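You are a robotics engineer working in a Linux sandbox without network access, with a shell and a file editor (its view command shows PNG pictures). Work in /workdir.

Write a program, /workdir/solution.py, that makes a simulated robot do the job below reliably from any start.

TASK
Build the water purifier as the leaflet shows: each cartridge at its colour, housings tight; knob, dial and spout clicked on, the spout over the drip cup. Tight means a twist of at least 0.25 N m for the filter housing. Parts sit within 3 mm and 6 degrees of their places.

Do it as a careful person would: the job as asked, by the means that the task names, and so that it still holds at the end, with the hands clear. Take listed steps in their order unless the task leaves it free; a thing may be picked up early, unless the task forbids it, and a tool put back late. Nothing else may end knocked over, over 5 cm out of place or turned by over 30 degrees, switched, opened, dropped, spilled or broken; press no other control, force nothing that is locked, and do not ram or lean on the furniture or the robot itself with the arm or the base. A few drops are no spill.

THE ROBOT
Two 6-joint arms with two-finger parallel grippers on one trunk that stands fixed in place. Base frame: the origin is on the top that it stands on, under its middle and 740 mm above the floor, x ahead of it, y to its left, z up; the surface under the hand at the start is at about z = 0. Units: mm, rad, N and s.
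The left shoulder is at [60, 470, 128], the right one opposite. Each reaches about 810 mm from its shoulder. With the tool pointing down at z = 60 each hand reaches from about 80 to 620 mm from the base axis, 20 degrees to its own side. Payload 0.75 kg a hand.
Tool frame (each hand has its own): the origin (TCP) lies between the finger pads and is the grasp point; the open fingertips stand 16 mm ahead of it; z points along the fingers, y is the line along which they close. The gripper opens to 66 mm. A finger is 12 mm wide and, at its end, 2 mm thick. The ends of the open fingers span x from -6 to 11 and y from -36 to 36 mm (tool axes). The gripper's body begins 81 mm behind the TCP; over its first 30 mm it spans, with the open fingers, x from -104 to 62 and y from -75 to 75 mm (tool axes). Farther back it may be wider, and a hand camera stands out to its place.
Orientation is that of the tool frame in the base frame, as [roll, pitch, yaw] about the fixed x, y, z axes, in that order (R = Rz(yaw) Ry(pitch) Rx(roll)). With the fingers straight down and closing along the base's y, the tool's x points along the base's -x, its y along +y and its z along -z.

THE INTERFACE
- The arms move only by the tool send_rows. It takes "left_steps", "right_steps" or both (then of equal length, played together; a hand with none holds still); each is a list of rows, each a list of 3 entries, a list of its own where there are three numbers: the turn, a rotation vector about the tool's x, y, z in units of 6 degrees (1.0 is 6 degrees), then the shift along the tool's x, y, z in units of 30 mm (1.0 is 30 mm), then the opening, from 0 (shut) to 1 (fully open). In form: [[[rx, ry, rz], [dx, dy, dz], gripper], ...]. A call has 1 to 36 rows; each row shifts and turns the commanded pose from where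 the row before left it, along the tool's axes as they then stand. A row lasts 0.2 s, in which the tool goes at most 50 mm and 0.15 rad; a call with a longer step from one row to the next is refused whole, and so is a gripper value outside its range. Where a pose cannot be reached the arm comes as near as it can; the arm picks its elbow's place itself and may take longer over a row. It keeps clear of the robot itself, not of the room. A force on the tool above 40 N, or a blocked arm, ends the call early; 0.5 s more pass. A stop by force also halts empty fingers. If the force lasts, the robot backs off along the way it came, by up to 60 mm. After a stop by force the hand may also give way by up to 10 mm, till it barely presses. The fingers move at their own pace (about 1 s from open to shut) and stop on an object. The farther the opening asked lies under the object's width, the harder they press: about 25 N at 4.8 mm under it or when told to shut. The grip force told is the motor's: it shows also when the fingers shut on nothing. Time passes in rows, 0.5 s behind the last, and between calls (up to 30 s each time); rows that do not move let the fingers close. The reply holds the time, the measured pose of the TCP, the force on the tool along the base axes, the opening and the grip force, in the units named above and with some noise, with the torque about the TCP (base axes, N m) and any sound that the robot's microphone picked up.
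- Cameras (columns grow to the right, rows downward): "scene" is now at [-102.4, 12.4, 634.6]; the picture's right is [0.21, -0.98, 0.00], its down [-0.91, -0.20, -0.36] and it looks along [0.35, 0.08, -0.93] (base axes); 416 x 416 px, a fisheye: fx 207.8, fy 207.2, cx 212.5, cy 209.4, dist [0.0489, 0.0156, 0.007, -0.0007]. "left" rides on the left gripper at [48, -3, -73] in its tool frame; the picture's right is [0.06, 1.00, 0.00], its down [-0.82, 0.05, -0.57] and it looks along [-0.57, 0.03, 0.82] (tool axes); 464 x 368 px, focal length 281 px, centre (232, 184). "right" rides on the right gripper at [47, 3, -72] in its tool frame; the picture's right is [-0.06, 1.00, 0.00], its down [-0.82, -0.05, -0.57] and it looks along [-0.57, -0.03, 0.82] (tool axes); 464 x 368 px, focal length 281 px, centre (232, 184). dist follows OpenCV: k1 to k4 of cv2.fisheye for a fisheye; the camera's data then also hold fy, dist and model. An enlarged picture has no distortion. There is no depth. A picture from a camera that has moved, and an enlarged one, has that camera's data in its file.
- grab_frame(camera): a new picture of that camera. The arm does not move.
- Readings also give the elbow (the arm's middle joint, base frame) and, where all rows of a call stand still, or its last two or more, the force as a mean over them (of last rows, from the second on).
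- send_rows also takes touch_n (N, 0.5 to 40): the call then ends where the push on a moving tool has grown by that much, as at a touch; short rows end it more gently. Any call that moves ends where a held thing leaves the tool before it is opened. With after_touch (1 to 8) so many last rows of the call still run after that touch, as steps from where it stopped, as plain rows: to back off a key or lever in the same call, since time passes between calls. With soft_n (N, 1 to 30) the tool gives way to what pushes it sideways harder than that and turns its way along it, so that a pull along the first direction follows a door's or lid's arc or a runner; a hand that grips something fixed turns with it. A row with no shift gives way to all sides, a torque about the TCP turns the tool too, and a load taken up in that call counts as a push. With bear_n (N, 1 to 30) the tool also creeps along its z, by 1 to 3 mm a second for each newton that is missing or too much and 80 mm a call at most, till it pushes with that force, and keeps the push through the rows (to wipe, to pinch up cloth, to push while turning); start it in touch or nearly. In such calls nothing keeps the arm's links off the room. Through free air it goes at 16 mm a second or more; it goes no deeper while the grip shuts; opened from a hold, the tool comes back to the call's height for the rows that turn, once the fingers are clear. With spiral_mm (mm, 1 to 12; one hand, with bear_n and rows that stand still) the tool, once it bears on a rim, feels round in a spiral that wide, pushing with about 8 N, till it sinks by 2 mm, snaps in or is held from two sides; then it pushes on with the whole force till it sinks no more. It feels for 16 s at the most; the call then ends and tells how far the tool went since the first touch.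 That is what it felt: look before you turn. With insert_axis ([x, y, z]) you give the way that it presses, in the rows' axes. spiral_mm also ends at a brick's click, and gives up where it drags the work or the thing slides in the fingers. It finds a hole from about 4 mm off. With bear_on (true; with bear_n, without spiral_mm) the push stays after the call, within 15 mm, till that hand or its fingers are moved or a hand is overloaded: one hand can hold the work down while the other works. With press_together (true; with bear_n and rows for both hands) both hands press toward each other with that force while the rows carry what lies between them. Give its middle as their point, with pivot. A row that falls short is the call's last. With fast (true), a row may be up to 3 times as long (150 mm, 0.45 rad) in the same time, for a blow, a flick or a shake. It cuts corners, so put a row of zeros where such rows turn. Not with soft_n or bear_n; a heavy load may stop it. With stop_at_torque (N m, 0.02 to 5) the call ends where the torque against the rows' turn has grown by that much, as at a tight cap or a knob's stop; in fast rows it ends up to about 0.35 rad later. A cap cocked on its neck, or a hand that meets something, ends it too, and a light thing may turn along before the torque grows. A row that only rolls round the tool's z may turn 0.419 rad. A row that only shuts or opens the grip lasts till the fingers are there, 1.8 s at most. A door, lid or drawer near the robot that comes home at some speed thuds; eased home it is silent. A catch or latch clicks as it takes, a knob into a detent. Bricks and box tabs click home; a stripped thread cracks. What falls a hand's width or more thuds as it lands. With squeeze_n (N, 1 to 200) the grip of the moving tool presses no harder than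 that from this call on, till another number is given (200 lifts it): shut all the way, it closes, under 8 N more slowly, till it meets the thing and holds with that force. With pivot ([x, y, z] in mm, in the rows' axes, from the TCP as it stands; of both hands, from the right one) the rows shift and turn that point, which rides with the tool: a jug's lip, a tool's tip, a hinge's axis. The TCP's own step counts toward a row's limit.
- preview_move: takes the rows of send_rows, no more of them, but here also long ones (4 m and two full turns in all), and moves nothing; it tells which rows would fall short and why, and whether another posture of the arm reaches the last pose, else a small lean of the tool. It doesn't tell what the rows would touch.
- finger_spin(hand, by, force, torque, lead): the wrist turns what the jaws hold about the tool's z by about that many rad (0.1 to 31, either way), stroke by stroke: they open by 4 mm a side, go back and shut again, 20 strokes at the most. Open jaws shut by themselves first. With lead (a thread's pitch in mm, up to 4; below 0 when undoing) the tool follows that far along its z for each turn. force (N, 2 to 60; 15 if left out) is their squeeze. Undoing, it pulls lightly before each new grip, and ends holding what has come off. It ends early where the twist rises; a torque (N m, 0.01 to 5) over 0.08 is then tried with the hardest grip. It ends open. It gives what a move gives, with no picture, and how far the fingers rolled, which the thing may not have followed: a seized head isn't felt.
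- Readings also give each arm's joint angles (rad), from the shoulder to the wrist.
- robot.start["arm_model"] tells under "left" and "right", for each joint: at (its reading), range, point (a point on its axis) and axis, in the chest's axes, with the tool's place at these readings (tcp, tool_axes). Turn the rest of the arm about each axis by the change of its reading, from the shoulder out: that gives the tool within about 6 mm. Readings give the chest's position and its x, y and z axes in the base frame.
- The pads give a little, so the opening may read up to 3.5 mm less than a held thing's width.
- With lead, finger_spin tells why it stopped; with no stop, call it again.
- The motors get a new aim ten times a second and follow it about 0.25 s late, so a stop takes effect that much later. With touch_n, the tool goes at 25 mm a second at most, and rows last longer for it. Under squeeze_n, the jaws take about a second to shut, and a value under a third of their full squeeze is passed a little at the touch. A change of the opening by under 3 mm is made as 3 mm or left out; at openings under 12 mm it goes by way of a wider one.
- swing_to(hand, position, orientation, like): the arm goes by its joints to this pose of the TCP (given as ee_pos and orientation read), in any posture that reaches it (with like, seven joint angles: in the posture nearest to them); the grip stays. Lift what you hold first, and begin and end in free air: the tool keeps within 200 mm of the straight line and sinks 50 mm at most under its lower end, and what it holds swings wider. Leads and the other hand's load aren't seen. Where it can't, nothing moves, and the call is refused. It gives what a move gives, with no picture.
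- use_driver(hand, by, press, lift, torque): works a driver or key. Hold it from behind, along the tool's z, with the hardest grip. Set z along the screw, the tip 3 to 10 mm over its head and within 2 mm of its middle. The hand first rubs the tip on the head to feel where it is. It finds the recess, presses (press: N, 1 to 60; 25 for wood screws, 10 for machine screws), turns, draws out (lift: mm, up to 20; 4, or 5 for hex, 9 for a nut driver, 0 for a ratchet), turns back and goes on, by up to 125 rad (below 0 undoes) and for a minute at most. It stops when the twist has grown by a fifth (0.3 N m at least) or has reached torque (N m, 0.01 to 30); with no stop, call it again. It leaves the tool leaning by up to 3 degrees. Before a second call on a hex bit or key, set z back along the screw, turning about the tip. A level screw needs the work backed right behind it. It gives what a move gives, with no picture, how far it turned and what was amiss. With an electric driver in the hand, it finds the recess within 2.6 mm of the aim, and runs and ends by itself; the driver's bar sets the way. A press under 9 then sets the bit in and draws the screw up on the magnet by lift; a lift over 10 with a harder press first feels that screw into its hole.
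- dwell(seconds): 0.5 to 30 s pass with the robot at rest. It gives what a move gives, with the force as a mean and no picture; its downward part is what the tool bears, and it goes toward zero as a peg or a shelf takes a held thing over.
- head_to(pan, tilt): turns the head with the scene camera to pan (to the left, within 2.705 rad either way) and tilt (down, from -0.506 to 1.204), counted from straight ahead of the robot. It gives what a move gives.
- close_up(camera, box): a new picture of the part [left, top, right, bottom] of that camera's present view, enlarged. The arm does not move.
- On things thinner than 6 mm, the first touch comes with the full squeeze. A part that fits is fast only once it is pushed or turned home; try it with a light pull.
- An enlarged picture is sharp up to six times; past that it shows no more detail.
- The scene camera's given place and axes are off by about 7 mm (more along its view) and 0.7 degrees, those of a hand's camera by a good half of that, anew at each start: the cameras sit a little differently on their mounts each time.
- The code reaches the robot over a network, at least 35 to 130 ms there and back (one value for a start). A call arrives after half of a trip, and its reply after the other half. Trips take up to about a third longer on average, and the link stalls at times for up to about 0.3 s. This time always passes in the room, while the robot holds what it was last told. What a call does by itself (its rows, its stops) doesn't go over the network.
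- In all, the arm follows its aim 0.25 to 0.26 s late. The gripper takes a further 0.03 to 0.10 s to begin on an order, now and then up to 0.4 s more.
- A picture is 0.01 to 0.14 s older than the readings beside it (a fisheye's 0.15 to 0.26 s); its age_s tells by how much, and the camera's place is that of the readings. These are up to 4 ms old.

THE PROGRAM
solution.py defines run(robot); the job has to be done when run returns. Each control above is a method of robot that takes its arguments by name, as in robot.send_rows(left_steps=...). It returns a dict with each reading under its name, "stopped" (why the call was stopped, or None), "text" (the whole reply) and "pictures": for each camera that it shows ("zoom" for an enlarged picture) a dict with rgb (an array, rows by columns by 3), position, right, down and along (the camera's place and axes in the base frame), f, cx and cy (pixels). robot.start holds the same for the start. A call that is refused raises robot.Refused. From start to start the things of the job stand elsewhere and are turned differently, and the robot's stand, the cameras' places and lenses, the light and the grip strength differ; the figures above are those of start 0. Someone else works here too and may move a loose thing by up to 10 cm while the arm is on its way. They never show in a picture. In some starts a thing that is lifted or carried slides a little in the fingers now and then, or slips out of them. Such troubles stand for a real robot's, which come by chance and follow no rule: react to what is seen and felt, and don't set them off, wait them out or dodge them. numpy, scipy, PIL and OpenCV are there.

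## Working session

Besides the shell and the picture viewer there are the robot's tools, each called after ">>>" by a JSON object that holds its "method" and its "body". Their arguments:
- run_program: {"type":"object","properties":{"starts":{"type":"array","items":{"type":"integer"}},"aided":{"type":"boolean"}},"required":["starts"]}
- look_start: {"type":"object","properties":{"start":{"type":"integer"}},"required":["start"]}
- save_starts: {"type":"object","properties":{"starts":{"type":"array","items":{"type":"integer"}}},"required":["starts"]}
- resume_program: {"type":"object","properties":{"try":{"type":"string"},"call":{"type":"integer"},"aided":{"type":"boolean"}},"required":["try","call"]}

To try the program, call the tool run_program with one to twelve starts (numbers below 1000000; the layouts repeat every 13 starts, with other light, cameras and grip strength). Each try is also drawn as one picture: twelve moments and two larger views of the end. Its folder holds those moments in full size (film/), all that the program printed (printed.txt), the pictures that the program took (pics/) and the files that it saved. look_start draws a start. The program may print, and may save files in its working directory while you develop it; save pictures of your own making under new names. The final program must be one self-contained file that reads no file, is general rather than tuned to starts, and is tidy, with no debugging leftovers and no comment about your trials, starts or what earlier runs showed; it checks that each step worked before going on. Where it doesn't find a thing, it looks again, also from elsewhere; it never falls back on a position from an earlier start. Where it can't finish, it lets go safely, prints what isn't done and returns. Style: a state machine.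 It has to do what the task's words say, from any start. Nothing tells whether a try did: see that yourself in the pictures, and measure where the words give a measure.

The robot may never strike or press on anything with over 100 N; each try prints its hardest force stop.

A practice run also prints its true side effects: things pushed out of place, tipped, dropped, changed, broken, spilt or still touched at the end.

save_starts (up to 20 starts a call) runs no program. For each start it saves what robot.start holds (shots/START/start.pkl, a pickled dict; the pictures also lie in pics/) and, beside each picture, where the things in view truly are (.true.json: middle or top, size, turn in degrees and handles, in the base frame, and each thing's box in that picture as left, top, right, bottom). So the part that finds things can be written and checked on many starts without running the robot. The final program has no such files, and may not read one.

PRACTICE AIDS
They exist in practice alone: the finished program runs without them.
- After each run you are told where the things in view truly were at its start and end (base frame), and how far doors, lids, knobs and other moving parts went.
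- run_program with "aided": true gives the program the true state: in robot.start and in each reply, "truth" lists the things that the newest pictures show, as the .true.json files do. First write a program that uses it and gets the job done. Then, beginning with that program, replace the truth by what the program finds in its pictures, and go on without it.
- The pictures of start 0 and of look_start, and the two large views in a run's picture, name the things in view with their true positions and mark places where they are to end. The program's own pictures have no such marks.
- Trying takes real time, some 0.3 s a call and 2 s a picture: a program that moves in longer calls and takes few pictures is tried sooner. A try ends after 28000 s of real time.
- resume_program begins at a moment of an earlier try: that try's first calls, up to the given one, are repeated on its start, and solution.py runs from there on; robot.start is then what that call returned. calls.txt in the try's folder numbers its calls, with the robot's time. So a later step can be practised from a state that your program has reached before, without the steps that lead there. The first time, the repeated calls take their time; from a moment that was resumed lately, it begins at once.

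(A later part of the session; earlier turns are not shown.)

```bash
cd /workdir/dev; cat src/50_planning.py src/55_bench.py
```

```text
# ---------------------------------------------------------------- planning

BACK_OFF = 60.0  # along the fingers, before a grasp and after a release
HOVER = 10.0  # under a part that waits over its place
LIFT = 25.0  # off the table
HOOK_TILTS = 13 * DEG, 7 * DEG  # of a ring, as it is dipped over its head and as it is let go
CRAMPED = 4.0  # what a stance loses if the hand barely clears what is around


def clearance(points, solids, limit=26.0):
    """The least distance of each set of points (..., n, 3) from the solids, up to the limit."""
    flat = points.reshape(-1, 3)
    least = np.full(len(flat), float(limit))
    x, y, z = np.ascontiguousarray(flat.T, np.float32)
    for solid in solids:
        reach = np.abs(solid.pose[:3, :3]) @ np.r_[solid.half[:1], solid.half[-2:]] + limit
        low, high = np.float32([solid.pose[:3, 3] - reach, solid.pose[:3, 3] + reach])
        near = np.flatnonzero((z < high[2]) & (x > low[0]) & (x < high[0]) & (y > low[1]) & (y < high[1]))
        if len(near):
            least[near] = np.minimum(least[near], solid.distance(flat[near]))
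    return least.reshape(points.shape[:-1]).min(-1)


def surface_points(shape, around=10):
    """Points over the outside of a shape's cylinders."""
    points = []
    for solid in shape.solids:
        radius, half = solid.half
        rings = grid(np.arange(around) * 2 * np.pi / around, np.linspace(-half, half, 2 + int(half / 10)))
        points.append(carry(solid.pose, np.c_[radius * np.cos(rings[:, 0]), radius * np.sin(rings[:, 0]), rings[:, 1]]))
    return np.concatenate(points)


def spread_over(poses, points):
    return points @ np.swapaxes(poses[..., :3, :3], -1, -2) + poses[..., None, :3, 3]


def arm_clearance(arm, q, points, solids, limit=26.0):
    """Room of the hand's points and of the arm's links from the solids and the table."""
    elbow, wrist, tool = arm.links(q)
    hand = spread_over(tool, points)
    links = elbow[..., None, :] + np.linspace(0, 1, 8)[:, None] * (wrist - elbow)[..., None, :]
    return np.min([clearance(hand, solids, limit), hand[..., 2].min(-1), clearance(links, solids, limit + 38) - 38], 0)


def plan_path(arm, goal, points, solids, margin=35.0):
    """Corners of a way through joint space that keeps a margin, except near its own ends."""
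    start = arm.joints
    ends = np.array([start, goal])
    end_room = arm_clearance(arm, ends, points, solids, margin + 5)
    end_points = spread_over(arm.forward(ends), points[::12])
    random = np.random.default_rng(0)

    def is_free(a, b):
        q = np.linspace(a, b, 3 + int(np.abs(b - a) @ (45, 45, 30, 16, 16, 9)))
        spots = spread_over(arm.forward(q), points[::12])
        gone = np.linalg.norm(spots[:, None] - end_points, axis=-1).max(-1)
        needed = np.minimum(margin, (end_room - 3 + 0.25 * np.maximum(gone - 20, 0)).min(1))
        return np.all(arm_clearance(arm, q, points, solids, margin + 5) >= needed)

    def raised(q, up, back):
        pose = arm.forward(q)
        inward = unit((arm.shoulder - pose[:3, 3]) * (1, 1, 0))
        lifted, room = arm.solve(shifted(pose, up * UP + back * inward))
        return lifted if room > 0 and np.abs(lifted - q).max() < 1.2 else q - np.array([0, up / 520, 0, 0, 0, 0])

    if is_free(start, goal):
        return [start, goal]
    lifts = [(0, 0), (50, 0), (100, 0), (100, 50), (160, 0), (170, 70), (240, 50), (300, 100)]
    exits = [[(up, q) for up, back in lifts for q in [raised(end, up, back)] if not up or is_free(end, q)]
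             for end in ends]
    for _, a, b in sorted(((i + j, a, b) for i, a in exits[0] for j, b in exits[1]), key=lambda way: way[0]):
        if is_free(a, b):
            return [start, a, b, goal]
    trees = [[[end, q] for _, q in found] for end, found in zip(ends, exits)]
    for attempt in range(500):
        grown, other = trees[attempt % 2], trees[1 - attempt % 2]
        branch = grown[random.integers(len(grown))]
        q = branch[-1] + random.normal((0, -0.1, 0, 0, 0, 0), (0.15, 0.15, 0.2, 0.2, 0.25, 0.4))
        if arm.solve(arm.forward(q))[1] < 0 or q[4] < 0.2 or not is_free(branch[-1], q):
            continue
        grown.append(branch + [q])
        for far in sorted(other, key=lambda way: way[-1][1])[:2]:
            if is_free(q, far[-1]):
                way = grown[-1] + far[::-1]
                return way[::-1] if attempt % 2 else way
    if margin > 12:
        return plan_path(arm, goal, points, solids, margin / 2)
    raise Trouble("no free way for the arm")


def spread_for(kind, letting_go=False):
    """The opening with which the fingers come to a part or leave it."""
    return min(kind.width + (10 if kind.wall or letting_go else 20), FULL_OPENING)


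def pinches(kind, hold):
    """Tool poses in a part's own frame for one way to take it, and their leans."""
    slim = hold.past == 0
    leans = np.array([0, 8, 16, 24, 31, 37, 43, 48] + ([] if slim else [56, 65, 75, 85, 95])) * DEG
    bearings, leans, aside, rolls = grid(np.arange(hold.sides) * 2 * np.pi / hold.sides, np.r_[leans, -leans[1:]],
                                         np.unique([-kind.wall, kind.wall]), span(0.41 * bool(hold.out), 0.2)).T
    axes = turn(0, rolls) @ tool_axes(bearings, leans)
    pads = PINCH - hold.past * UP + slim * 2.75 * np.sign(leans)[:, None] * X_AXIS + aside[:, None] * Y_AXIS
    heights = hold.height + slim * 2.5 * np.abs(np.sin(leans))
    return pose_of(axes, heights[:, None] * UP + hold.out * X_AXIS - (axes @ pads[..., None])[..., 0]), np.abs(leans)


@cache
def grasps_of(kind):
    """The tool poses in a part's own frame that keep the hand clear of the part, what each costs,
    and what more it costs to push with it."""
    found, solids = [], kind.shape.solids
    for hold in kind.holds:
        grasps, leans = pinches(kind, hold)
        fits = clearance(spread_over(grasps, hand_points(kind.width)[FINGER_POINTS:]), solids) > 8
        if kind is SWAN_NECK:
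            for distance in np.arange(0, BACK_OFF, 8):
                fits &= clearance(spread_over(backed(grasps, distance), hand_points(spread_for(kind))), solids) > 6
            flat = np.abs(grasps[:, 0, 1]) < 0.01
            for opening in (kind.width, kind.width + 12):
                fits &= flat | (clearance(spread_over(grasps, hand_points(opening)), solids[2:]) > 8)
        costs = hold.cost + (3.0 if kind.wall else 0.6) * leans[fits]
        found.append((grasps[fits], costs, np.full(len(costs), hold.out / 50)))
    return [np.concatenate(column) for column in zip(*found)]


def backed(tool, distance=BACK_OFF):
    return shifted(tool, -distance * tool[..., :3, 2])


def stance_quality(arm, tools, rise, opening, solids, shut=None):
    """How well the arm can stand at tool poses, come to them along the fingers, shut them so far
    and rise from them: at most 2, and minus infinity if it cannot."""
    if len(tools) > 400:
        return np.concatenate([stance_quality(arm, some, rise, opening, solids, shut)
                               for some in np.array_split(tools, len(tools) // 300 + 1)])
    ways = np.stack([tools, backed(tools), shifted(tools, rise * UP), backed(tools, BACK_OFF / 2),
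                     shifted(tools, rise / 2 * UP)], 1)
    q, room = arm.solve(ways)
    room = room.min(1)
    able = (room > 0) & (np.ptp(q, axis=1).max(1) < 1.0)
    if shut is not None:
        able &= clearance(spread_over(tools, hand_points(shut)[:TIP_POINTS]), solids) > 0
    quality = np.full(len(tools), -np.inf)
    if able.any():
        points = hand_points(opening)
        tips = spread_over(shifted(tools[able], 6 * UP), points[:TIP_POINTS])
        tips = np.minimum(clearance(tips, solids), tips[..., 2].min(-1))
        rest = arm_clearance(arm, q[able], points[TIP_POINTS:], solids).min(1)
        twist = np.abs(q[able, 0, 3]) * 0.15 + np.abs(q[able, 0, 5]) * 0.05 + np.abs(tools[able, 2, 1])
        least = np.minimum(tips + 1, rest)
        cramped = np.select([least > 5, least > -1], [0, CRAMPED + 0.3 * (5 - least)], np.inf)
        quality[able] = np.minimum(room[able] / 0.3, 1) ** 0.5 + np.minimum(rest / 25, 1) - twist - cramped
    return quality


def hooked(grasps, tilt):
    """Grasps of a ring, turned about its held wall so that its free side dips."""
    wall = (grasps @ np.r_[PINCH, 1])[..., :3] * (1, 1, 0)
    axes = rotation(np.cross(unit(wall), UP) * tilt)
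    return pose_of(axes, wall - (axes @ wall[..., None])[..., 0]) @ grasps


# ------------------------------------------------------------------- bench

SPIN_STEP = 7.5 * DEG  # between the tool's poses along a screwing stroke
PITCH = 4.0
LOOSE = 62.0  # the opening at which the fingers go back round a housing
DETOUR = 0.4  # the merit that a stop on the way costs


def alike(shape, pose):
    """The poses that look the same and do as well as this one."""
    if shape in (RING, CARTRIDGE):
        return [pose, pose @ pose_of(turn(0, np.pi), UP * shape.height)][:1 if pose[2, 2] > 0.9 else 2]
    return [pose]


def straightened(pose):
    """The pose of a spout that has been set upright on its peg; leaning as it rests, it would wedge."""
    return pose_of(swing(pose[:3, 2], UP) @ pose[:3, :3], pose[:3, 3] + UP)


@dataclass
class Move:
    """One carrying of a part: the hand, the tool's poses at both ends, and where the part goes."""
    arm: Arm
    take: np.ndarray
    put: np.ndarray
    merit: float
    goal: np.ndarray = None
    final: bool = False
    tamps: int = 0


@dataclass
class Stroke:
    """The tool's poses round a housing, the angle along them at which the hand comes and goes, and from where."""
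    tools: np.ndarray
    door: float
    outside: np.ndarray


class Bench:
    """What is known of the table and of the things on it."""

    def __init__(self, arms, base):
        self.arms, self.base = arms, base
        self.parts = leaflet_steps()
        self.stands = {}  # the poses of the rings' board and of the spout's block
        self.fixtures = [box((-150, -50, 0), (25, 50, 700)), cylinder(62, 0, 20)]
        self.fixtures += [cylinder(118, 0, 20, arm.told_shoulder[:2]) for arm in arms]
        self.fixtures += [cylinder(70, 0, 160, arm.told_shoulder[:2]) for arm in arms]

    def solids(self, *without):
        solids = [solid.placed(pose) for shape, pose in [(BASE, self.base), *self.stands.items()]
                  for solid in shape.solids]
        return solids + self.fixtures + [solid for part in self.parts
                                         if part.pose is not None and part not in without for solid in part.solids]

    def floor(self, spots, margin=0.0):
        """The height of the top on which a thing would lie at each of the spots."""
        heights = np.zeros(len(spots))
        for shape, pose, height in ((RING_BOARD, self.stands.get(RING_BOARD), RIBS), (BASE, self.base, DECK)):
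            if pose is not None:
                heights[(np.abs((spots - pose[:2, 3]) @ pose[:2, :2]) - margin < shape.half).all(1)] = height
        return heights

    def move_base(self, base):
        for part in self.parts:
            if part.home:
                part.pose = base @ inverse(self.base) @ part.pose
        self.base = base

    def entry(self, part, pose):
        """How far a part at this pose has to rise to come off what it sits on."""
        seats = [(self.base @ other.seat)[:3, 3] - pose[:3, 3] for other in self.parts if other.kind is part.kind]
        heights = [seat[2] + part.kind.entry for seat in seats if np.linalg.norm(seat[:2]) < 12]
        if part.kind is SWAN_NECK and pose[2, 2] > 0.9:
            heights.append(PEG_TOP - pose[2, 3])
        return max(heights + [0.0])

    def supply(self, part):
        """The loose parts whose places are known and that would do for this one; those on the base go first."""
        loose = [other for other in self.twins(part) if other.pose is not None]
        return [other for other in loose if self.floor(other.pose[None, :2, 3], 25) == DECK] or loose

    def twins(self, part):
        """The parts like this one that are not on their seats."""
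        return [other for other in self.parts if other.is_like(part) and not other.home]

    def quality(self, arm, part, pose, tools, letting_go=False):
        """How well a hand at each of the tool poses can take a part from a pose, or leave it there."""
        kind, entry = part.kind, self.entry(part, pose)
        rise = max(entry + HOVER, LIFT)
        quality = stance_quality(arm, tools, rise, spread_for(kind, letting_go), self.solids(part),
                                 None if letting_go else kind.width)
        if kind is SWAN_NECK and entry and not letting_go:
            tools = straightened(pose) @ inverse(pose) @ tools
            quality[arm.solve(np.array([tools, shifted(tools, rise * UP)]))[1].min(0) < 0] = -np.inf
        return quality

    def stances(self, arm, part, pose, grasps, letting_go):
        """For each grasp of a part at a pose: the best tool pose and its quality."""
        entry, spins = self.entry(part, pose), np.eye(4)[None]
        if part.kind.shape.round:
            spins = pose_of(turn(2, np.arctan2(pose[2, 1], pose[2, 0]) + np.arange(0, 360, 6) * DEG))
        ways = [grasps]
        if part.kind.wall and entry and letting_go:
            ways += [hooked(grasps, HOOK_TILTS[1]), shifted(hooked(grasps, HOOK_TILTS[0]), 14 * UP)]
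        tools = pose @ spins @ np.array(ways)[:, :, None]
        quality = self.quality(arm, part, pose, tools.reshape(-1, 4, 4), letting_go).reshape(tools.shape[:3]).min(0)
        for tried in () if letting_go else part.tried:
            quality -= 0.6 * (np.linalg.norm((tools[0] - tried)[..., :3, :] * (30, 30, 30, 1), axis=(-2, -1)) < 20)
        return tools[0, np.arange(len(grasps)), quality.argmax(1)], quality.max(1)

    def options(self, part, pose, letting_go=False):
        return [self.stances(arm, part, pose, grasps_of(part.kind)[0], letting_go) for arm in self.arms]

    def best_move(self, kind, takes, puts):
        moves = []
        for arm, (take, a), (put, b) in zip(self.arms, takes, puts):
            merit = np.minimum(a, b) + 0.2 * np.maximum(a, b) - grasps_of(kind)[1]
            i = merit.argmax()
            moves.append(Move(arm, take[i], put[i], merit[i]))
        return max(moves, key=lambda move: move.merit)

    def free_spots(self, part):
        """Poses in which the part could stand on the table for a change of hand or of grasp."""
        spots = grid(np.arange(190, 520, 20.0), np.arange(-460, 461, 20.0))
        column = np.concatenate([np.repeat(spots[:, None], 2, 1), np.tile([[[5], [60]]], (len(spots), 1, 1))], -1)
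        room = clearance(column, self.solids(part), 110) - part.kind.shape.radius
        chosen = []
        for i in np.argsort(np.abs(spots[:, 1]) / 8 - room):
            if room[i] > 22 and all(np.linalg.norm(spots[i] - other) > 75 for other in chosen):
                chosen.append(spots[i])
        turns = [0] if part.kind.shape.round else np.arange(0, 360, 60) * DEG
        return [pose_of(turn(2, angle), (*spot, 0)) for spot in chosen[:14] for angle in turns]

    def stops(self, part):
        """Where a part can wait on its way. The spout cannot stand, but it can swivel loosely on its stub."""
        if part.kind is not SWAN_NECK:
            return self.free_spots(part)
        return [self.base @ part.seat @ pose_of(turn(2, angle * DEG), 3 * UP) for angle in range(-45, 226, 15)]

    def plan(self, part):
        """The next carrying of a part: to its seat if a hand can do that well, else to a stop on the best way.
        None if there is no way."""
        kind, seat = part.kind, self.base @ part.seat
        sources = [(other, pose, self.options(other, pose))
                   for other in self.supply(part) for pose in alike(kind.shape, other.pose)]
        puts = [[(tools, quality - grasps_of(kind)[2])
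                 for tools, quality in self.options(part, shifted(seat, UP * kind.drop), True)]]
        goals, onward = [seat], np.array([np.inf])
        if max(self.best_move(kind, takes, puts[0]).merit for _, _, takes in sources) < 0.8:
            goals += self.stops(part)
            puts += [self.options(part, stop) for stop in goals[1:]]
            merits = np.array([[self.best_move(kind, a, b).merit for b in puts] for a in puts[1:]])
            onward = np.r_[np.inf, np.full(len(merits), -np.inf)]
            for _ in range(3 * bool(len(merits))):
                onward[1:] = (np.minimum(merits, onward) - DETOUR * (np.arange(len(goals)) > 0)).max(1)
        ways = [(min(move.merit, onward[i]) - DETOUR * (i > 0), move, i, other, pose)
                for other, pose, takes in sources for i, there in enumerate(puts)
                for move in [self.best_move(kind, takes, there)]]
        merit, move, i, other, pose = max(ways, key=lambda way: way[0] + 0.01 * max(way[1].merit, -9))
        if merit == -np.inf:
            return None
        part.swap(other)
        part.pose, move.goal, move.final = pose, goals[i], i == 0
        return move

    def adapt(self, move, part, grip):
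        """Fits the end of a move to how the part sits in the fingers. Returns whether that can be done."""
        pose = shifted(move.goal, UP * part.kind.drop * move.final)
        (put,), (move.merit,) = self.stances(move.arm, part, pose, inverse(grip)[None], letting_go=True)
        if move.merit > -np.inf:
            move.put = put
        return move.merit > -CRAMPED / 2 or angle_between(move.put[:3, :3] @ grip[:3, 2], pose[:3, 2]) < 5 * DEG

    def plan_rest(self, part, arm, grip):
        """A way to stand a part that a hand holds on the table."""
        moves = [Move(arm, arm.pose, arm.pose, 0.0, spot) for spot in self.stops(part)]
        moves = [move for move in moves if self.adapt(move, part, grip) and move.merit > -np.inf]
        if not moves:
            raise Trouble(f"there is no place to set the {part.name} down")
        return max(moves, key=lambda move: move.merit - np.linalg.norm(move.put[:3, 3] - arm.pose[:3, 3]) / 500)

    def plan_stroke(self, part):
        """The hand and the stroke that turn a housing farthest, as upright as they can."""
        seat = self.base @ part.seat
        solids = self.solids(part)
        top = seat[:3, 3] + UP * (BOWL.drop + HOUSING.height)
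        bearings = -np.arange(0, 4 * np.pi, SPIN_STEP)
        points = hand_points(LOOSE)
        ways = []
        for lean, depth in grid(np.array([0, 4, -4, 8, -8, 13, -13, 20, -20]) * DEG, (14, 26, 38, 50, 60)):
            tools = pose_of(tool_axes(bearings, lean), top - depth * UP)
            for arm in self.arms:
                q, room = arm.solve(tools)
                able = (room > 0) & (np.abs(q[:, 5] - arm.offsets[5]) < 2.9)
                if not able.any():
                    continue
                able &= arm_clearance(arm, arm.solve(shifted(tools, -BOWL.drop * UP))[0], points, solids) > 5
                able &= clearance(spread_over(tools, points[FINGER_POINTS:]),
                                  [cylinder(27, 0, top[2], top[:2])]) > 7
                joined = able[:-1] & able[1:] & (np.abs(np.diff(q, axis=0)).max(1) < 0.4)
                for first in np.flatnonzero(able[:len(tools) // 2]):
                    count = np.argmin(np.r_[joined[first:first + 36], False])
                    merit = np.log(count + 0.01) - 5 * abs(lean) - depth / 80 + min(room[first], 0.2)
                    ways.append((merit, arm, tools[first:first + count + 1]))
        for _, arm, tools in sorted(ways, key=lambda way: -way[0]):
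            stroke = len(tools) >= 5 and plan_door(arm, tools, top, solids)
            if stroke:
                return arm, stroke
        raise Trouble(f"no hand can turn the {part.name}")


def plan_door(arm, tools, top, solids):
    """A stroke with the best straight way between one of its poses and the air over the housing, or None."""
    sideways = np.cross(unit((top - arm.shoulder) * (1, 1, 0)), UP)
    leans, index = grid(np.arange(0, 33, 8) * DEG, np.arange(len(tools))).T
    inside = tools[index.astype(int)]
    axes = rotation(leans[:, None] * sideways) @ inside[:, :3, :3]
    outside = pose_of(axes, top + 14 * UP - axes @ PINCH)
    ways = np.array([nudged(a, np.linspace(0, 1, 7)[:, None] * step_between(a, b)) for a, b in zip(inside, outside)])
    q, room = arm.solve(ways)
    points = hand_points(FULL_OPENING)
    gap = np.minimum(clearance(spread_over(ways, points), [cylinder(26, 0, top[2] - 1, top[:2])]),
                     arm_clearance(arm, q, points, solids)).min(1)
    able = (room.min(1) > 0) & (gap > 4.5) & (np.ptp(q, axis=1).max(1) < 1.0)
    best = np.argmax(np.where(able, np.minimum(room[:, -1], 0.25) * 8 + gap / 2 - leans - index / 100, -np.inf))
    return Stroke(tools, index[best] * SPIN_STEP, outside[best]) if able[best] else None
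```

```bash
cd /workdir/dev; cat src/40_arm.py; cat t_spy.py; cat e8.py; cat RESUME
```

```text
# -------------------------------------------------------------------- arms

UPPER_ARM, ELBOW_BEND = np.hypot(300, 59.55), np.arctan2(59.55, 300)
FOREARM, HAND = 300.0, 199.7
FULL_OPENING = 66.0
WAIST_LIMIT = 1.37  # about here the shoulder meets the trunk
TOOL_IN_LINK = np.array([[0.0, 0, 1], [0, 1, 0], [-1, 0, 0]])
POINTING_DOWN = np.diag([-1.0, 1, -1])
PINCH = np.array([3.0, 0.0, 16.0])  # the middle between the fingertips, in the tool's frame
TIP_POINTS, FINGER_POINTS = 24, 84  # so many of the hand's points lie on the fingertips and on the fingers
# By how much (rad) each joint stays behind its aim.
SAG, SAG_PER_MM = np.array([0, 4, -10, 0, 0, 0]) / 1000, np.array([0, -5e-5, 0, 0, 0, 0])
FRICTION = np.array([4.6, 10, 7, 3, 3, 4]) / 1000
STIFFNESS = np.array([43, 265, 227, 78, 37, 10.4]) * 1000  # of the joints, in N mm / rad


class Trouble(Exception):
    """A step did not work; the state machine decides what to try next."""


def tool_axes(bearing, lean):
    """Fingers level with each other, pointing down and leaning toward the bearing."""
    return turn(2, bearing) @ turn(1, -np.asarray(lean, float)) @ POINTING_DOWN


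def hand_points(opening):
    """Points on the hand's surface in the tool's frame; the fingers come first."""
    fingers = []
    for z, back, front, inner, outer in ((16, -2, 8.5, 0, 2), (6, -6, 11, 0.5, 6.5), (-6, -10, 14, 1, 11),
                                         (-20, -15, 18, 2, 16), (-34, -21, 22, 3, 21), (-48, -26, 27, 3, 24),
                                         (-64, -22, 22, 3, 24)):
        fingers += [(x, side * (opening / 2 + y), z) for side in (-1, 1) for x in (back, (back + front) / 2, front)
                    for y in (inner, outer)]
    bar = grid((-21, 1, 23), np.linspace(-75, 75, 9), (-72, -102))
    camera = grid((26, 42, 62), (-9, 9), (-71, -92))
    block = [(x, y, z) for x, z in ((-36, -80), (-62, -103), (-78, -96), (-95, -89), (-113, -118), (-72, -137))
             for y in (-22, 0, 22)]
    wrist = [(33 * np.cos(a), 33 * np.sin(a), z) for z in (-125, -160, -195, -225) for a in np.arange(6) * 60 * DEG]
    return np.concatenate([fingers, bar, camera, block, wrist])


class Arm:
    """One arm with its camera. Joints and poses are the true ones unless named as read or aimed."""

    def __init__(self, rig, side):
        self.rig, self.side = rig, side
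        start = rig.reading
        model = start["arm_model"][side]
        self.sign = np.sign(model["axis"][0][2])
        self.shoulder = self.told_shoulder = np.add(model["point"][1], start["chest position"])
        self.limits = np.delete(model["range"], 2, 0)
        self.limits[0] = np.clip(self.limits[0], -2.0, WAIST_LIMIT)
        self.offsets = np.zeros(6)
        picture = start["pictures"][side]
        self.told_mount = inverse(self.read_pose) @ camera_pose(picture)
        self.mount = self.told_mount
        self.focal = picture["f"]
        self.size = np.array(picture["rgb"].shape[1::-1])
        self.jaw = 1.0
        self.aim = self.read_joints
        self.aim_known = False
        self.drift, self.friction = np.zeros(6), FRICTION

    # kinematics

    def links(self, q):
        """The elbow, the wrist and the tool's pose."""
        q = np.moveaxis(np.asarray(q, float), -1, 0)
        waist = turn(2, self.sign * q[0])
        elbow = self.shoulder + (waist @ turn(1, q[1] + ELBOW_BEND))[..., 2] * UPPER_ARM
        forearm = waist @ turn(1, q[1] + q[2] - np.pi / 2)
        wrist = elbow + forearm[..., 0] * FOREARM
        hand = forearm @ turn(0, self.sign * q[3]) @ turn(1, q[4]) @ turn(0, self.sign * q[5])
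        return elbow, wrist, pose_of(hand @ TOOL_IN_LINK, wrist + hand[..., 0] * HAND)

    def forward(self, q):
        return self.links(q)[2]

    def told(self, q):
        """The tool's pose as the robot reckons it from read joints."""
        return shifted(self.forward(q), self.told_shoulder - self.shoulder)

    def solve(self, pose):
        """Joints for tool poses, and how much room (rad) they leave to every limit; below 0: out of reach."""
        d = pose[..., :3, 3] - pose[..., :3, 2] * HAND - self.shoulder
        reach = np.linalg.norm(d, axis=-1)
        waist = np.arctan2(d[..., 1], d[..., 0])
        raised = np.arccos(np.clip((UPPER_ARM ** 2 + reach ** 2 - FOREARM ** 2) / (2 * UPPER_ARM * reach), -1, 1))
        bent = np.arccos(np.clip((reach ** 2 - UPPER_ARM ** 2 - FOREARM ** 2) / (2 * UPPER_ARM * FOREARM), -1, 1))
        shoulder = np.arctan2(np.hypot(d[..., 0], d[..., 1]), d[..., 2]) - raised - ELBOW_BEND
        elbow = bent + ELBOW_BEND
        forearm = turn(2, waist) @ turn(1, shoulder + elbow - np.pi / 2)
        m = np.swapaxes(forearm, -1, -2) @ pose[..., :3, :3] @ TOOL_IN_LINK.T
        q = np.stack([self.sign * waist, shoulder, elbow, self.sign * np.arctan2(m[..., 1, 0], -m[..., 2, 0]),
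                      np.arccos(np.clip(m[..., 0, 0], -1, 1)), self.sign * np.arctan2(m[..., 0, 1], m[..., 0, 2])], -1)
        read = q - self.offsets
        room = np.minimum(read - self.limits[:, 0], self.limits[:, 1] - read).min(-1) - 0.04
        return q, np.min([room, bent - 0.2, np.minimum(q, read)[..., 4] - 0.2, 2.4 - np.abs(q[..., 3])], 0)

    def joint_step(self, q, pose, target):
        """The small change of joints that moves the tool from the pose to the target."""
        scale = np.array([150, 150, 150, 1, 1, 1])
        here = self.forward(q)
        slopes = np.stack([step_between(here, t) for t in self.forward(q + 1e-5 * np.eye(6))], 1) * 1e5
        slopes *= scale[:, None]
        return np.linalg.solve(slopes.T @ slopes + 100 * np.eye(6), slopes.T @ (step_between(pose, target) * scale))

    def levers(self, q, point):
        """How far a point of the tool moves with each joint (3 x 6, mm / rad)."""
        return ((self.forward(q + 1e-5 * np.eye(6)) - self.forward(q))[:, :3] @ np.r_[point, 1]).T * 1e5

    def pushing(self, pose, force):
        """The joints to aim at for the fingertips to push with a force, if something holds them at the pose."""
        q = self.solve(pose)[0]
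        return q + force @ self.levers(q, PINCH) / STIFFNESS

    def outline(self):
        """Sets of points whose hulls hold the arm."""
        elbow, wrist, tool = self.links(self.joints)
        cube = grid(*[(-42, 42)] * 3)
        hand = Fingers(self.opening).hulls() + [hand_points(self.opening)[FINGER_POINTS:]]
        return [np.vstack([self.shoulder + cube, elbow + cube]), np.vstack([elbow + cube, wrist + cube])] + [
            carry(tool, points) for points in hand]

    def solids(self):
        elbow, wrist, tool = self.links(self.joints)
        side = self.opening / 2
        hand = [box((-113, -75, -137), (62, 75, -70)), box((-27, -side - 50, -70), (27, side + 50, -25)),
                box((-15, -side - 16, -25), (18, side + 16, 16)), cylinder(42, -HAND - 40, -100)]
        return [rod(self.shoulder, elbow, 48), rod(elbow, wrist, 42)] + [solid.placed(tool) for solid in hand]

    # readings

    def reads(self, name):
        return self.rig.reading[f"{self.side}_{name}"]

    @property
    def read_pose(self):
        return pose_of(Rotation.from_euler("xyz", self.reads("orientation")).as_matrix(), self.reads("ee_pos"))

    @property
    def read_joints(self):
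        q = np.delete(self.reads("joint angles"), 2)
        return q + self.joint_step(q, self.told(q), self.read_pose)

    @property
    def joints(self):
        return self.read_joints + self.offsets

    @property
    def pose(self):
        return self.forward(self.joints)

    @property
    def opening(self):
        return self.reads("grip_width")

    # motion

    def lag(self, q, way):
        """How far the aim must lead joints that move in the given ways, against weight and friction."""
        lever = np.linalg.norm(self.links(q)[1][:2] - self.shoulder[:2])
        return SAG + lever * SAG_PER_MM + self.friction * way + self.drift

    def send(self, rows, **options):
        """Plays rows. Returns why they were stopped, or None."""
        self.rig.take(self.rig.robot.send_rows(**{f"{self.side}_steps": rows}, **options))
        reply = self.rig.reading
        return reply["stopped"] or ("out of reach" if "out of reach" in reply["text"] else None)

    def rest(self):
        """Aims the joints afresh at where they stand, after a call that left the aim unknown."""
        self.aim = self.read_joints
        aim = self.aim + self.lag(self.aim, 0)
        pose = self.told(aim)
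        try:
            self.rig.take(self.rig.robot.swing_to(
                hand=self.side, position=pose[:3, 3].tolist(), like=np.insert(aim, 2, 0).tolist(),
                orientation=Rotation.from_matrix(pose[:3, :3]).as_euler("xyz").tolist()))
            self.aim, self.aim_known = aim, True
        except self.rig.robot.Refused:
            self.aim_known = False

    def press(self, pushes, done=lambda: False):
        """Pushes on what holds the hand up with one force after another, till it is done, and eases off again.
        Where the force is well over the joints' friction, the readings keep it straight."""
        trim = np.zeros(3)
        for push in pushes:
            stopped = self.follow([self.pushing(self.pose, push + trim)] * 4, free=False, relax=False)
            say('   bearing', push, self.reads('contact_force'), self.pose[:3, 3], self.rig.sounds)  #dev
            if stopped or done():
                break
            trim = np.clip(trim + 0.6 * (push + self.reads("contact_force")) * (push[2] < -12), -12, 12)
        self.ease()

    @property
    def outward(self):
        return unit((self.pose[:3, 3] - self.shoulder) * (1, 1, 0))

    def ease(self):
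        self.follow([self.joints] * 2, free=False)

    def follow(self, path, free=True, relax=True, **options):
        """Plays a path of joints, one row each, and takes the aim's lead back at its end if it is to relax.
        A move through free air also tells how the aim has drifted. Returns why it was stopped, or None."""
        start = last = self.read_joints
        way, aims = np.zeros(6), [self.aim]
        for i, q in enumerate(np.asarray(path) - self.offsets):
            moves = np.abs(q - last) > 7e-4
            way, last = np.where(moves, np.sign(q - last), way), np.where(moves, q, last)
            self.drift = self.drift * (0.87 if i else 1)
            aims.append(last + self.lag(last, way))
        if relax:
            aims += [aims[-1]] * 2 + [last + self.lag(last, 0)]
        rows = []
        poses = self.forward(aims)
        for before, after in zip(poses, poses[1:]):
            step = step_between(np.eye(4), inverse(before) @ after)
            parts = int(max(np.linalg.norm(step[:3]) / 0.145, np.linalg.norm(step[3:]) / 48)) + 1
            for i in range(parts):
                shift = rotation(-step[:3] * i / parts) @ step[3:] / parts
                rows.append([(step[:3] / parts / (6 * DEG)).tolist(), (shift / 30).tolist(), self.jaw])
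        for some in np.array_split(np.arange(len(rows)), -(-len(rows) // 36)):
            stopped = self.send([rows[i] for i in some], **options)
            if stopped:
                self.rest()
                return stopped
        self.aim = aims[-1]
        note(self, last, way)  #dev
        if free:
            now = self.read_joints
            went = np.where(way != 0, way, np.sign(now - start) * (np.abs(now - start) > 0.0015))
            miss = np.clip(last - now + self.friction * (way - went) / 2, -0.012, 0.012)
            self.drift = self.drift + 0.7 * miss * np.abs(went)
            self.friction = np.clip(self.friction + 0.04 * miss * way, 0.6 * FRICTION, 1.4 * FRICTION)
        return None

    def line(self, target, speed):
        """Joints along the straight way to a tool pose, a row's travel apart."""
        start = self.pose
        step = step_between(start, target)
        count = int(max(np.linalg.norm(step[3:]) / (speed * 0.2), np.linalg.norm(step[:3]) / 0.08)) + 1
        path, room = self.solve(nudged(start, np.arange(1, count + 1)[:, None] / count * step))
        if room.min() < -0.17 or np.abs(np.diff([self.joints, *path], axis=0)).max() > 0.8:
            raise Trouble("a straight move leaves the arm's reach")
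        return path

    def glide(self, target, speed=80, **options):
        stopped = self.follow(self.line(target, speed), **options)
        if stopped:
            raise Trouble(f"the {self.side} arm was stopped: {stopped}")

    def settle(self, target, within, point=PINCH, upright=1.0, tries=8):
        """Works against the joints' friction till a point of the tool is where the target has it.
        upright tells how much a miss in height counts."""
        for attempt in range(tries + 1):
            q = self.joints
            miss = carry(target, point) - carry(self.pose, point)
            blocked = np.abs(self.drift).max() > 0.024
            askew = np.linalg.norm(step_between(self.pose, target)[:3]) > 0.015
            if np.linalg.norm(miss * (1, 1, upright)) < within and not askew or attempt == tries or blocked:
                return np.linalg.norm(miss)
            step = self.joint_step(q, self.pose, target)
            if not askew:
                slopes = self.levers(q, point).T[:3]
                step = np.r_[np.linalg.solve(slopes @ slopes.T + 400 * np.eye(3), slopes @ miss), 0, 0, 0]
                step[np.abs(step) < 8e-4] = 0
            stopped = self.follow([q + step], relax=False)
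            if stopped:
                raise Trouble(f"the {self.side} arm was stopped: {stopped}")

    def travel(self, corners):
        """Runs through a list of joints, easing in and out."""
        corners = np.array(corners)
        dense = np.concatenate([np.linspace(a, b, 25, endpoint=False) for a, b in zip(corners, corners[1:])]
                               + [corners[-1:]])
        poses = self.forward(dense)
        shift = np.linalg.norm(np.diff(poses[:, :3, 3], axis=0), axis=1) / 42
        spin = Rotation.from_matrix(np.swapaxes(poses[:-1, :3, :3], 1, 2) @ poses[1:, :3, :3]).magnitude() / 0.13
        clock = np.r_[0, np.cumsum(np.max([shift, spin, np.abs(np.diff(dense, axis=0)).max(1) / 0.17], 0))]
        pace = np.ones(int(clock[-1]) + 3)
        pace[[0, -1]], pace[[1, -2]] = 0.3, np.minimum(pace[[1, -2]], 0.7)
        ticks = np.cumsum(pace) / pace.sum() * clock[-1]
        stopped = self.follow(np.stack([np.interp(ticks, clock, joint) for joint in dense.T], 1))
        if stopped:
            raise Trouble(f"the {self.side} arm was stopped: {stopped}")

    def set_jaw(self, opening, squeeze=200):
        self.jaw = float(np.clip(opening / FULL_OPENING, 0, 1))
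        self.send([[[0, 0, 0], [0, 0, 0], self.jaw]], squeeze_n=squeeze)

    # pictures

    def look(self, around=None, zoom=1.0):
        """A picture of the hand camera with the fingers masked; enlarged around a point if asked."""
        if around is None or zoom <= 1:
            picture = self.rig.robot.grab_frame(camera=self.side)["pictures"][self.side]
        else:
            c = carry(inverse(self.pose @ self.mount), around)
            half = self.size / 2 / zoom
            middle = np.clip(self.size / 2 + self.focal * c[:2] / max(c[2], 1), half, self.size - half)
            window = np.round(np.r_[middle - half, middle + half]).astype(int).tolist()
            picture = self.rig.robot.close_up(camera=self.side, box=window)["pictures"]["zoom"]
        read = camera_pose(picture) @ inverse(self.told_mount)
        self.rig.take({f"{self.side}_ee_pos": read[:3, 3],
                       f"{self.side}_orientation": Rotation.from_matrix(read[:3, :3]).as_euler("xyz")})
        pose = self.pose
        view = View(picture["rgb"], picture["f"], (picture["cx"], picture["cy"]), pose @ self.mount)
        for hull in Fingers(self.opening).hulls():
            view.cover(carry(pose, hull), 3 + view.f / 140)
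        return view

    def close_look(self, middle, size):
        """A wide picture, and an enlarged one of a thing unless it fills the wide one."""
        zoom = min(0.95 * np.linalg.norm(middle - carry(self.pose, self.mount[:3, 3])) / size, 4)
        return [self.look()] + ([self.look(middle, zoom)] if zoom > 1.3 else [])


def camera_pose(picture):
    axes = np.stack([picture["right"], picture["down"], picture["along"]], 1)
    return pose_of(Rotation.from_matrix(axes).as_matrix(), picture["position"])


class Rig:
    """The robot and its newest readings."""

    def __init__(self, robot):
        self.robot = robot
        self.reading = dict(robot.start)
        self.sounds = []
        self.arms = [Arm(self, side) for side in ("left", "right")]

    def take(self, reply):
        self.reading.update(reply)
        for line in reply.get("text", "").splitlines():
            if line.startswith("heard:"):
                self.sounds += line[6:].replace(",", " ").split()


import pickle, time, sys, os, io, traceback
LOG=open('log.txt','w',buffering=1)
TXT=open('texts.txt','w',buffering=1)
SAGF=open('sag.txt','w',buffering=1)
np.set_printoptions(precision=2,suppress=True,linewidth=220)
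def say(*a):
    print(*a,file=LOG); print('#',*a,file=TXT)
def note(arm,last,way):
    print(arm.side,arm.jaw,*np.round(np.r_[arm.aim,arm.read_joints,last,way,arm.drift,arm.friction,arm.reads('contact_force')],5),file=SAGF)
class Spy:
    def __init__(s,robot,n=0): s.r=robot; s.n=n; s.start=robot.start; s.Refused=robot.Refused; s.truth=robot.start.get('truth'); s.known={}
    def __getattr__(s,name):
        fn=getattr(s.r,name)
        def call(**kw):
            try: r=fn(**kw)
            except s.Refused as e:
                say('REFUSED',name,e); raise
            s.n+=1
            if r.get('truth'):
                s.truth=r['truth']
                for t in s.truth:
                    if 'base' in t['name']: s.known['base']=t
            short={k:(len(v) if k.endswith('steps') else np.round(v,2).tolist() if isinstance(v,(list,float)) else v) for k,v in kw.items()}
            text=r['text'] if name not in('grab_frame','close_up') else ''
            keep=[l for l in text.split('\n') if not l.startswith(('left_','right_','chest','head pan','t:'))]
            print(s.n,name,short,r.get('t'),'|'.join(keep),file=TXT)
            if r.get('stopped') or 'heard:' in text or 'out of reach' in text: print('   !',s.n,r.get('stopped'),[l[:150] for l in keep if 'heard' in l or 'out of reach' in l],file=LOG)
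            return r
        return call
SPY=[None]
def show(tag,view,items,scale=1.25):
    im=cv2.resize((255*(np.clip(view.rgb,0,255)/255)**.8).astype('u1'),None,fx=scale,fy=scale,interpolation=cv2.INTER_CUBIC)
    for shape,pose in items:
        e=shape.edges(carry(inverse(pose),view.eye)); P=carry(pose,e[:,:3]); u=view.project(P)[0]
        for a,w,ok in zip(u,e[:,9],view.shows(P)):
            if ok: cv2.circle(im,tuple(((a*scale-.5)*8).astype(int).tolist()),5,(255,0,0) if w>.9 else (0,255,0),-1,cv2.LINE_AA,3)
    cv2.imwrite('v%04d_%s.jpg'%(SPY[0].n,tag),im[...,::-1])
    with open('w%04d_%s.pkl'%(SPY[0].n,tag),'wb') as f: pickle.dump((cv2.imencode('.png',view.rgb.clip(0,255).astype('u1'))[1],view.f,view.centre,view.pose,np.packbits(view.free>.5),SPY[0].truth),f)
def show_bench(scan):
    b=scan.bench
    show('bench',scan.view,[(BASE,b.base)]+list(b.stands.items())+[(p.kind.shape,p.pose) for p in b.parts if p.pose is not None and not p.home],1.0)
    bad=[(p.name,None if p.pose is None else versus(None,p.pose,p,b)) for p in b.parts if not p.home and (p.pose is None or SPY[0].truth and np.linalg.norm(versus(None,p.pose,p,b)[:3])>10)]
    if bad: say('BENCH off',bad)
def _shared():
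    d={k:v for k,v in globals().items() if isinstance(v,(Kind,Lathe,SwanNeck,Slab,PurifierBase))}
    d.update({k:globals()[k] for k in 'WHITE PALE GREY BLACK BLUE CLEAR ORANGE WOOD CHROME MIRROR'.split()}); return d
class _P(pickle.Pickler):
    def persistent_id(s,o):
        if isinstance(o,Spy): return 'robot'
        if isinstance(o,View): return 'view'
        if isinstance(o,(Kind,Lathe,SwanNeck,Slab,PurifierBase,tuple)):
            for k,v in s.shared.items():
                if v is o: return k
        if isinstance(o,type) and globals().get(o.__name__) is o and o.__module__==Job.__module__: return o.__name__
class _U(pickle.Unpickler):
    def persistent_load(s,k): return SPY[0] if k=='robot' else None if k=='view' else globals()[k]
def save_state(job,state):
    r=job.rig.reading; job.rig.reading={k:v for k,v in r.items() if k not in('pictures','truth')}
    with open('s%04d_%s.pkl'%(SPY[0].n,state),'wb') as f: p=_P(f); p.shared=_shared(); p.dump((job,state,SPY[0].n))
    job.rig.reading=r
def upgrade(job):
    for a in job.rig.arms:
        if not hasattr(a,'drift'): a.drift,a.friction=np.zeros(6),FRICTION
def load_state(robot,path):
    SPY[0]=Spy(robot); job,state,n=_U(open(path,'rb')).load(); SPY[0].n=n; job.rig.take(robot.start); upgrade(job); return job,state
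def true_pose(t):
    c=np.array(t['centre'],float); yaw=t['yaw']*DEG
    if 'swan' in t['name']:
        R=turn(2,yaw-np.pi/2)@turn(1,t['tilt']*DEG); return pose_of(R,c-R@[31,0,62.5])
    if t['tilt']>45:
        R=turn(2,yaw)@turn(1,t['tilt']*DEG); return pose_of(R,c-R[:,2]*t['size'][2]/2)
    return pose_of(turn(2,yaw),[*c[:2],t['foot_top_z'][0]])
def true_name(part): return {'spout':'swan-neck spout'}.get(part.name,part.name.rstrip(' 123'))
def versus(job,pose,part=None,bench=None):
    """own estimate of the middle minus the true one (in the calibrated frame), own tilt, true tilt"""
    part=part or job.part; bench=bench or job.bench
    T=[t for t in SPY[0].truth or [] if t['name']==true_name(part)]
    if not T or 'base' not in SPY[0].known: return np.full(5,np.nan)
    fix=bench.base@inverse(true_pose(SPY[0].known['base']))
    mine=carry(pose,[31,0,62.5] if part.kind is SWAN_NECK else part.kind.shape.centre)
    t=min(T,key=lambda t:np.linalg.norm(carry(fix,t['centre'])-mine))
    return np.r_[mine-carry(fix,t['centre']),angle_between(pose[:3,2],UP)/DEG,t['tilt']].round(1)
def truth_of(name):
    T=SPY[0].truth or []; b=SPY[0].known.get('base')
    if not b: return ''
    B=inverse(true_pose(b))
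    return ' ; '.join('%s z%s tilt %s yaw %d'%(carry(B,t['centre'])[:2].round(),t['foot_top_z'],t['tilt'],t['yaw']-b['yaw']) for t in T if name==t['name'] and np.all(np.abs(carry(B,t['centre'])[:2])<(170,80)))+' base %s %s'%(b['centre'],b['yaw'])
def drive(job,state,until=None):
    state=getattr(job,state); t0=time.time()
    while state:
        name=state.__name__
        if name not in('choose','screw','release'): save_state(job,name)
        if until and until(job,name): return
        if os.path.exists('/workdir/dev/STOP'): return
        say('--',SPY[0].n,name,round(job.rig.reading['t']),'real',round(time.time()-t0))
        part=job.part
        try: state=state()
        except (Trouble,SPY[0].Refused) as e:
            say('TROUBLE',name,e); state=job.recover(e)
        except Exception:
            say('CRASH',traceback.format_exc()); raise
        if name in('inspect','leave_housing'): say('TRUTH',part.name,truth_of(true_name(part)))
def run(robot):
    SPY[0]=Spy(robot); job=Job(SPY[0]); k=int(os.getcwd().split('start')[-1])
    if 3000<=k<4000:
        plain=Job.measure_goal
        def off(self):
            plain(self)
            if self.kind is DRIP_GRILLE and self.part.tries<=1: self.bias=shifted(self.bias,2.8*turn(2,k*2.4)[:,0]); say('FORCED',2.8*turn(2,k*2.4)[:,0])
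        Job.measure_goal=off
        plain_release=Job.release
        def release(self):
            if self.kind is DRIP_GRILLE and self.part.tries<=1 and self.entry: self.bias=shifted(self.bias,-2.8*turn(2,k*2.4)[:,0])
            return plain_release(self)
        Job.release=release
    if 1000<=k<4000:
        drive(job,'orient',lambda job,name:name=='choose')
        for p in job.bench.parts[:13 if k<2000 else 9]:
            p.done=True
            if p.kind in(BOWL,DRIP_CUP): job.bench.fixtures.insert(0,cylinder(29,0,144 if p.kind is BOWL else 51,(job.bench.base@p.seat)[:2,3]))
        return drive(job,'choose')
    drive(job,'orient')
def run(robot):
    k=os.getcwd().split('start')[-1]
    path,n=[(l.split()[0],int(l.split()[1])) for l in open('/workdir/dev/RESUME') if '_start%s/'%k in l][0]
    job,state=load_state(robot,path)
    if not isinstance(job.stroke,Stroke): job.stroke=None
    if 3000<=int(k)<3013 and job.kind is DRIP_GRILLE: job.bias=shifted(job.bias,-2.8*turn(2,int(k)*2.4)[:,0])
    drive(job,state,lambda job,name:name=='choose' and sum(p.done for p in job.bench.parts)>=n)
/workdir/runs/047_start3001/s0232_inspect.pkl 13
/workdir/runs/047_start3004/s0273_inspect.pkl 13
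/workdir/runs/047_start3006/s0290_inspect.pkl 13
/workdir/runs/047_start3010/s0328_inspect.pkl 13
/workdir/runs/047_start3000/s0129_inspect.pkl 11
```

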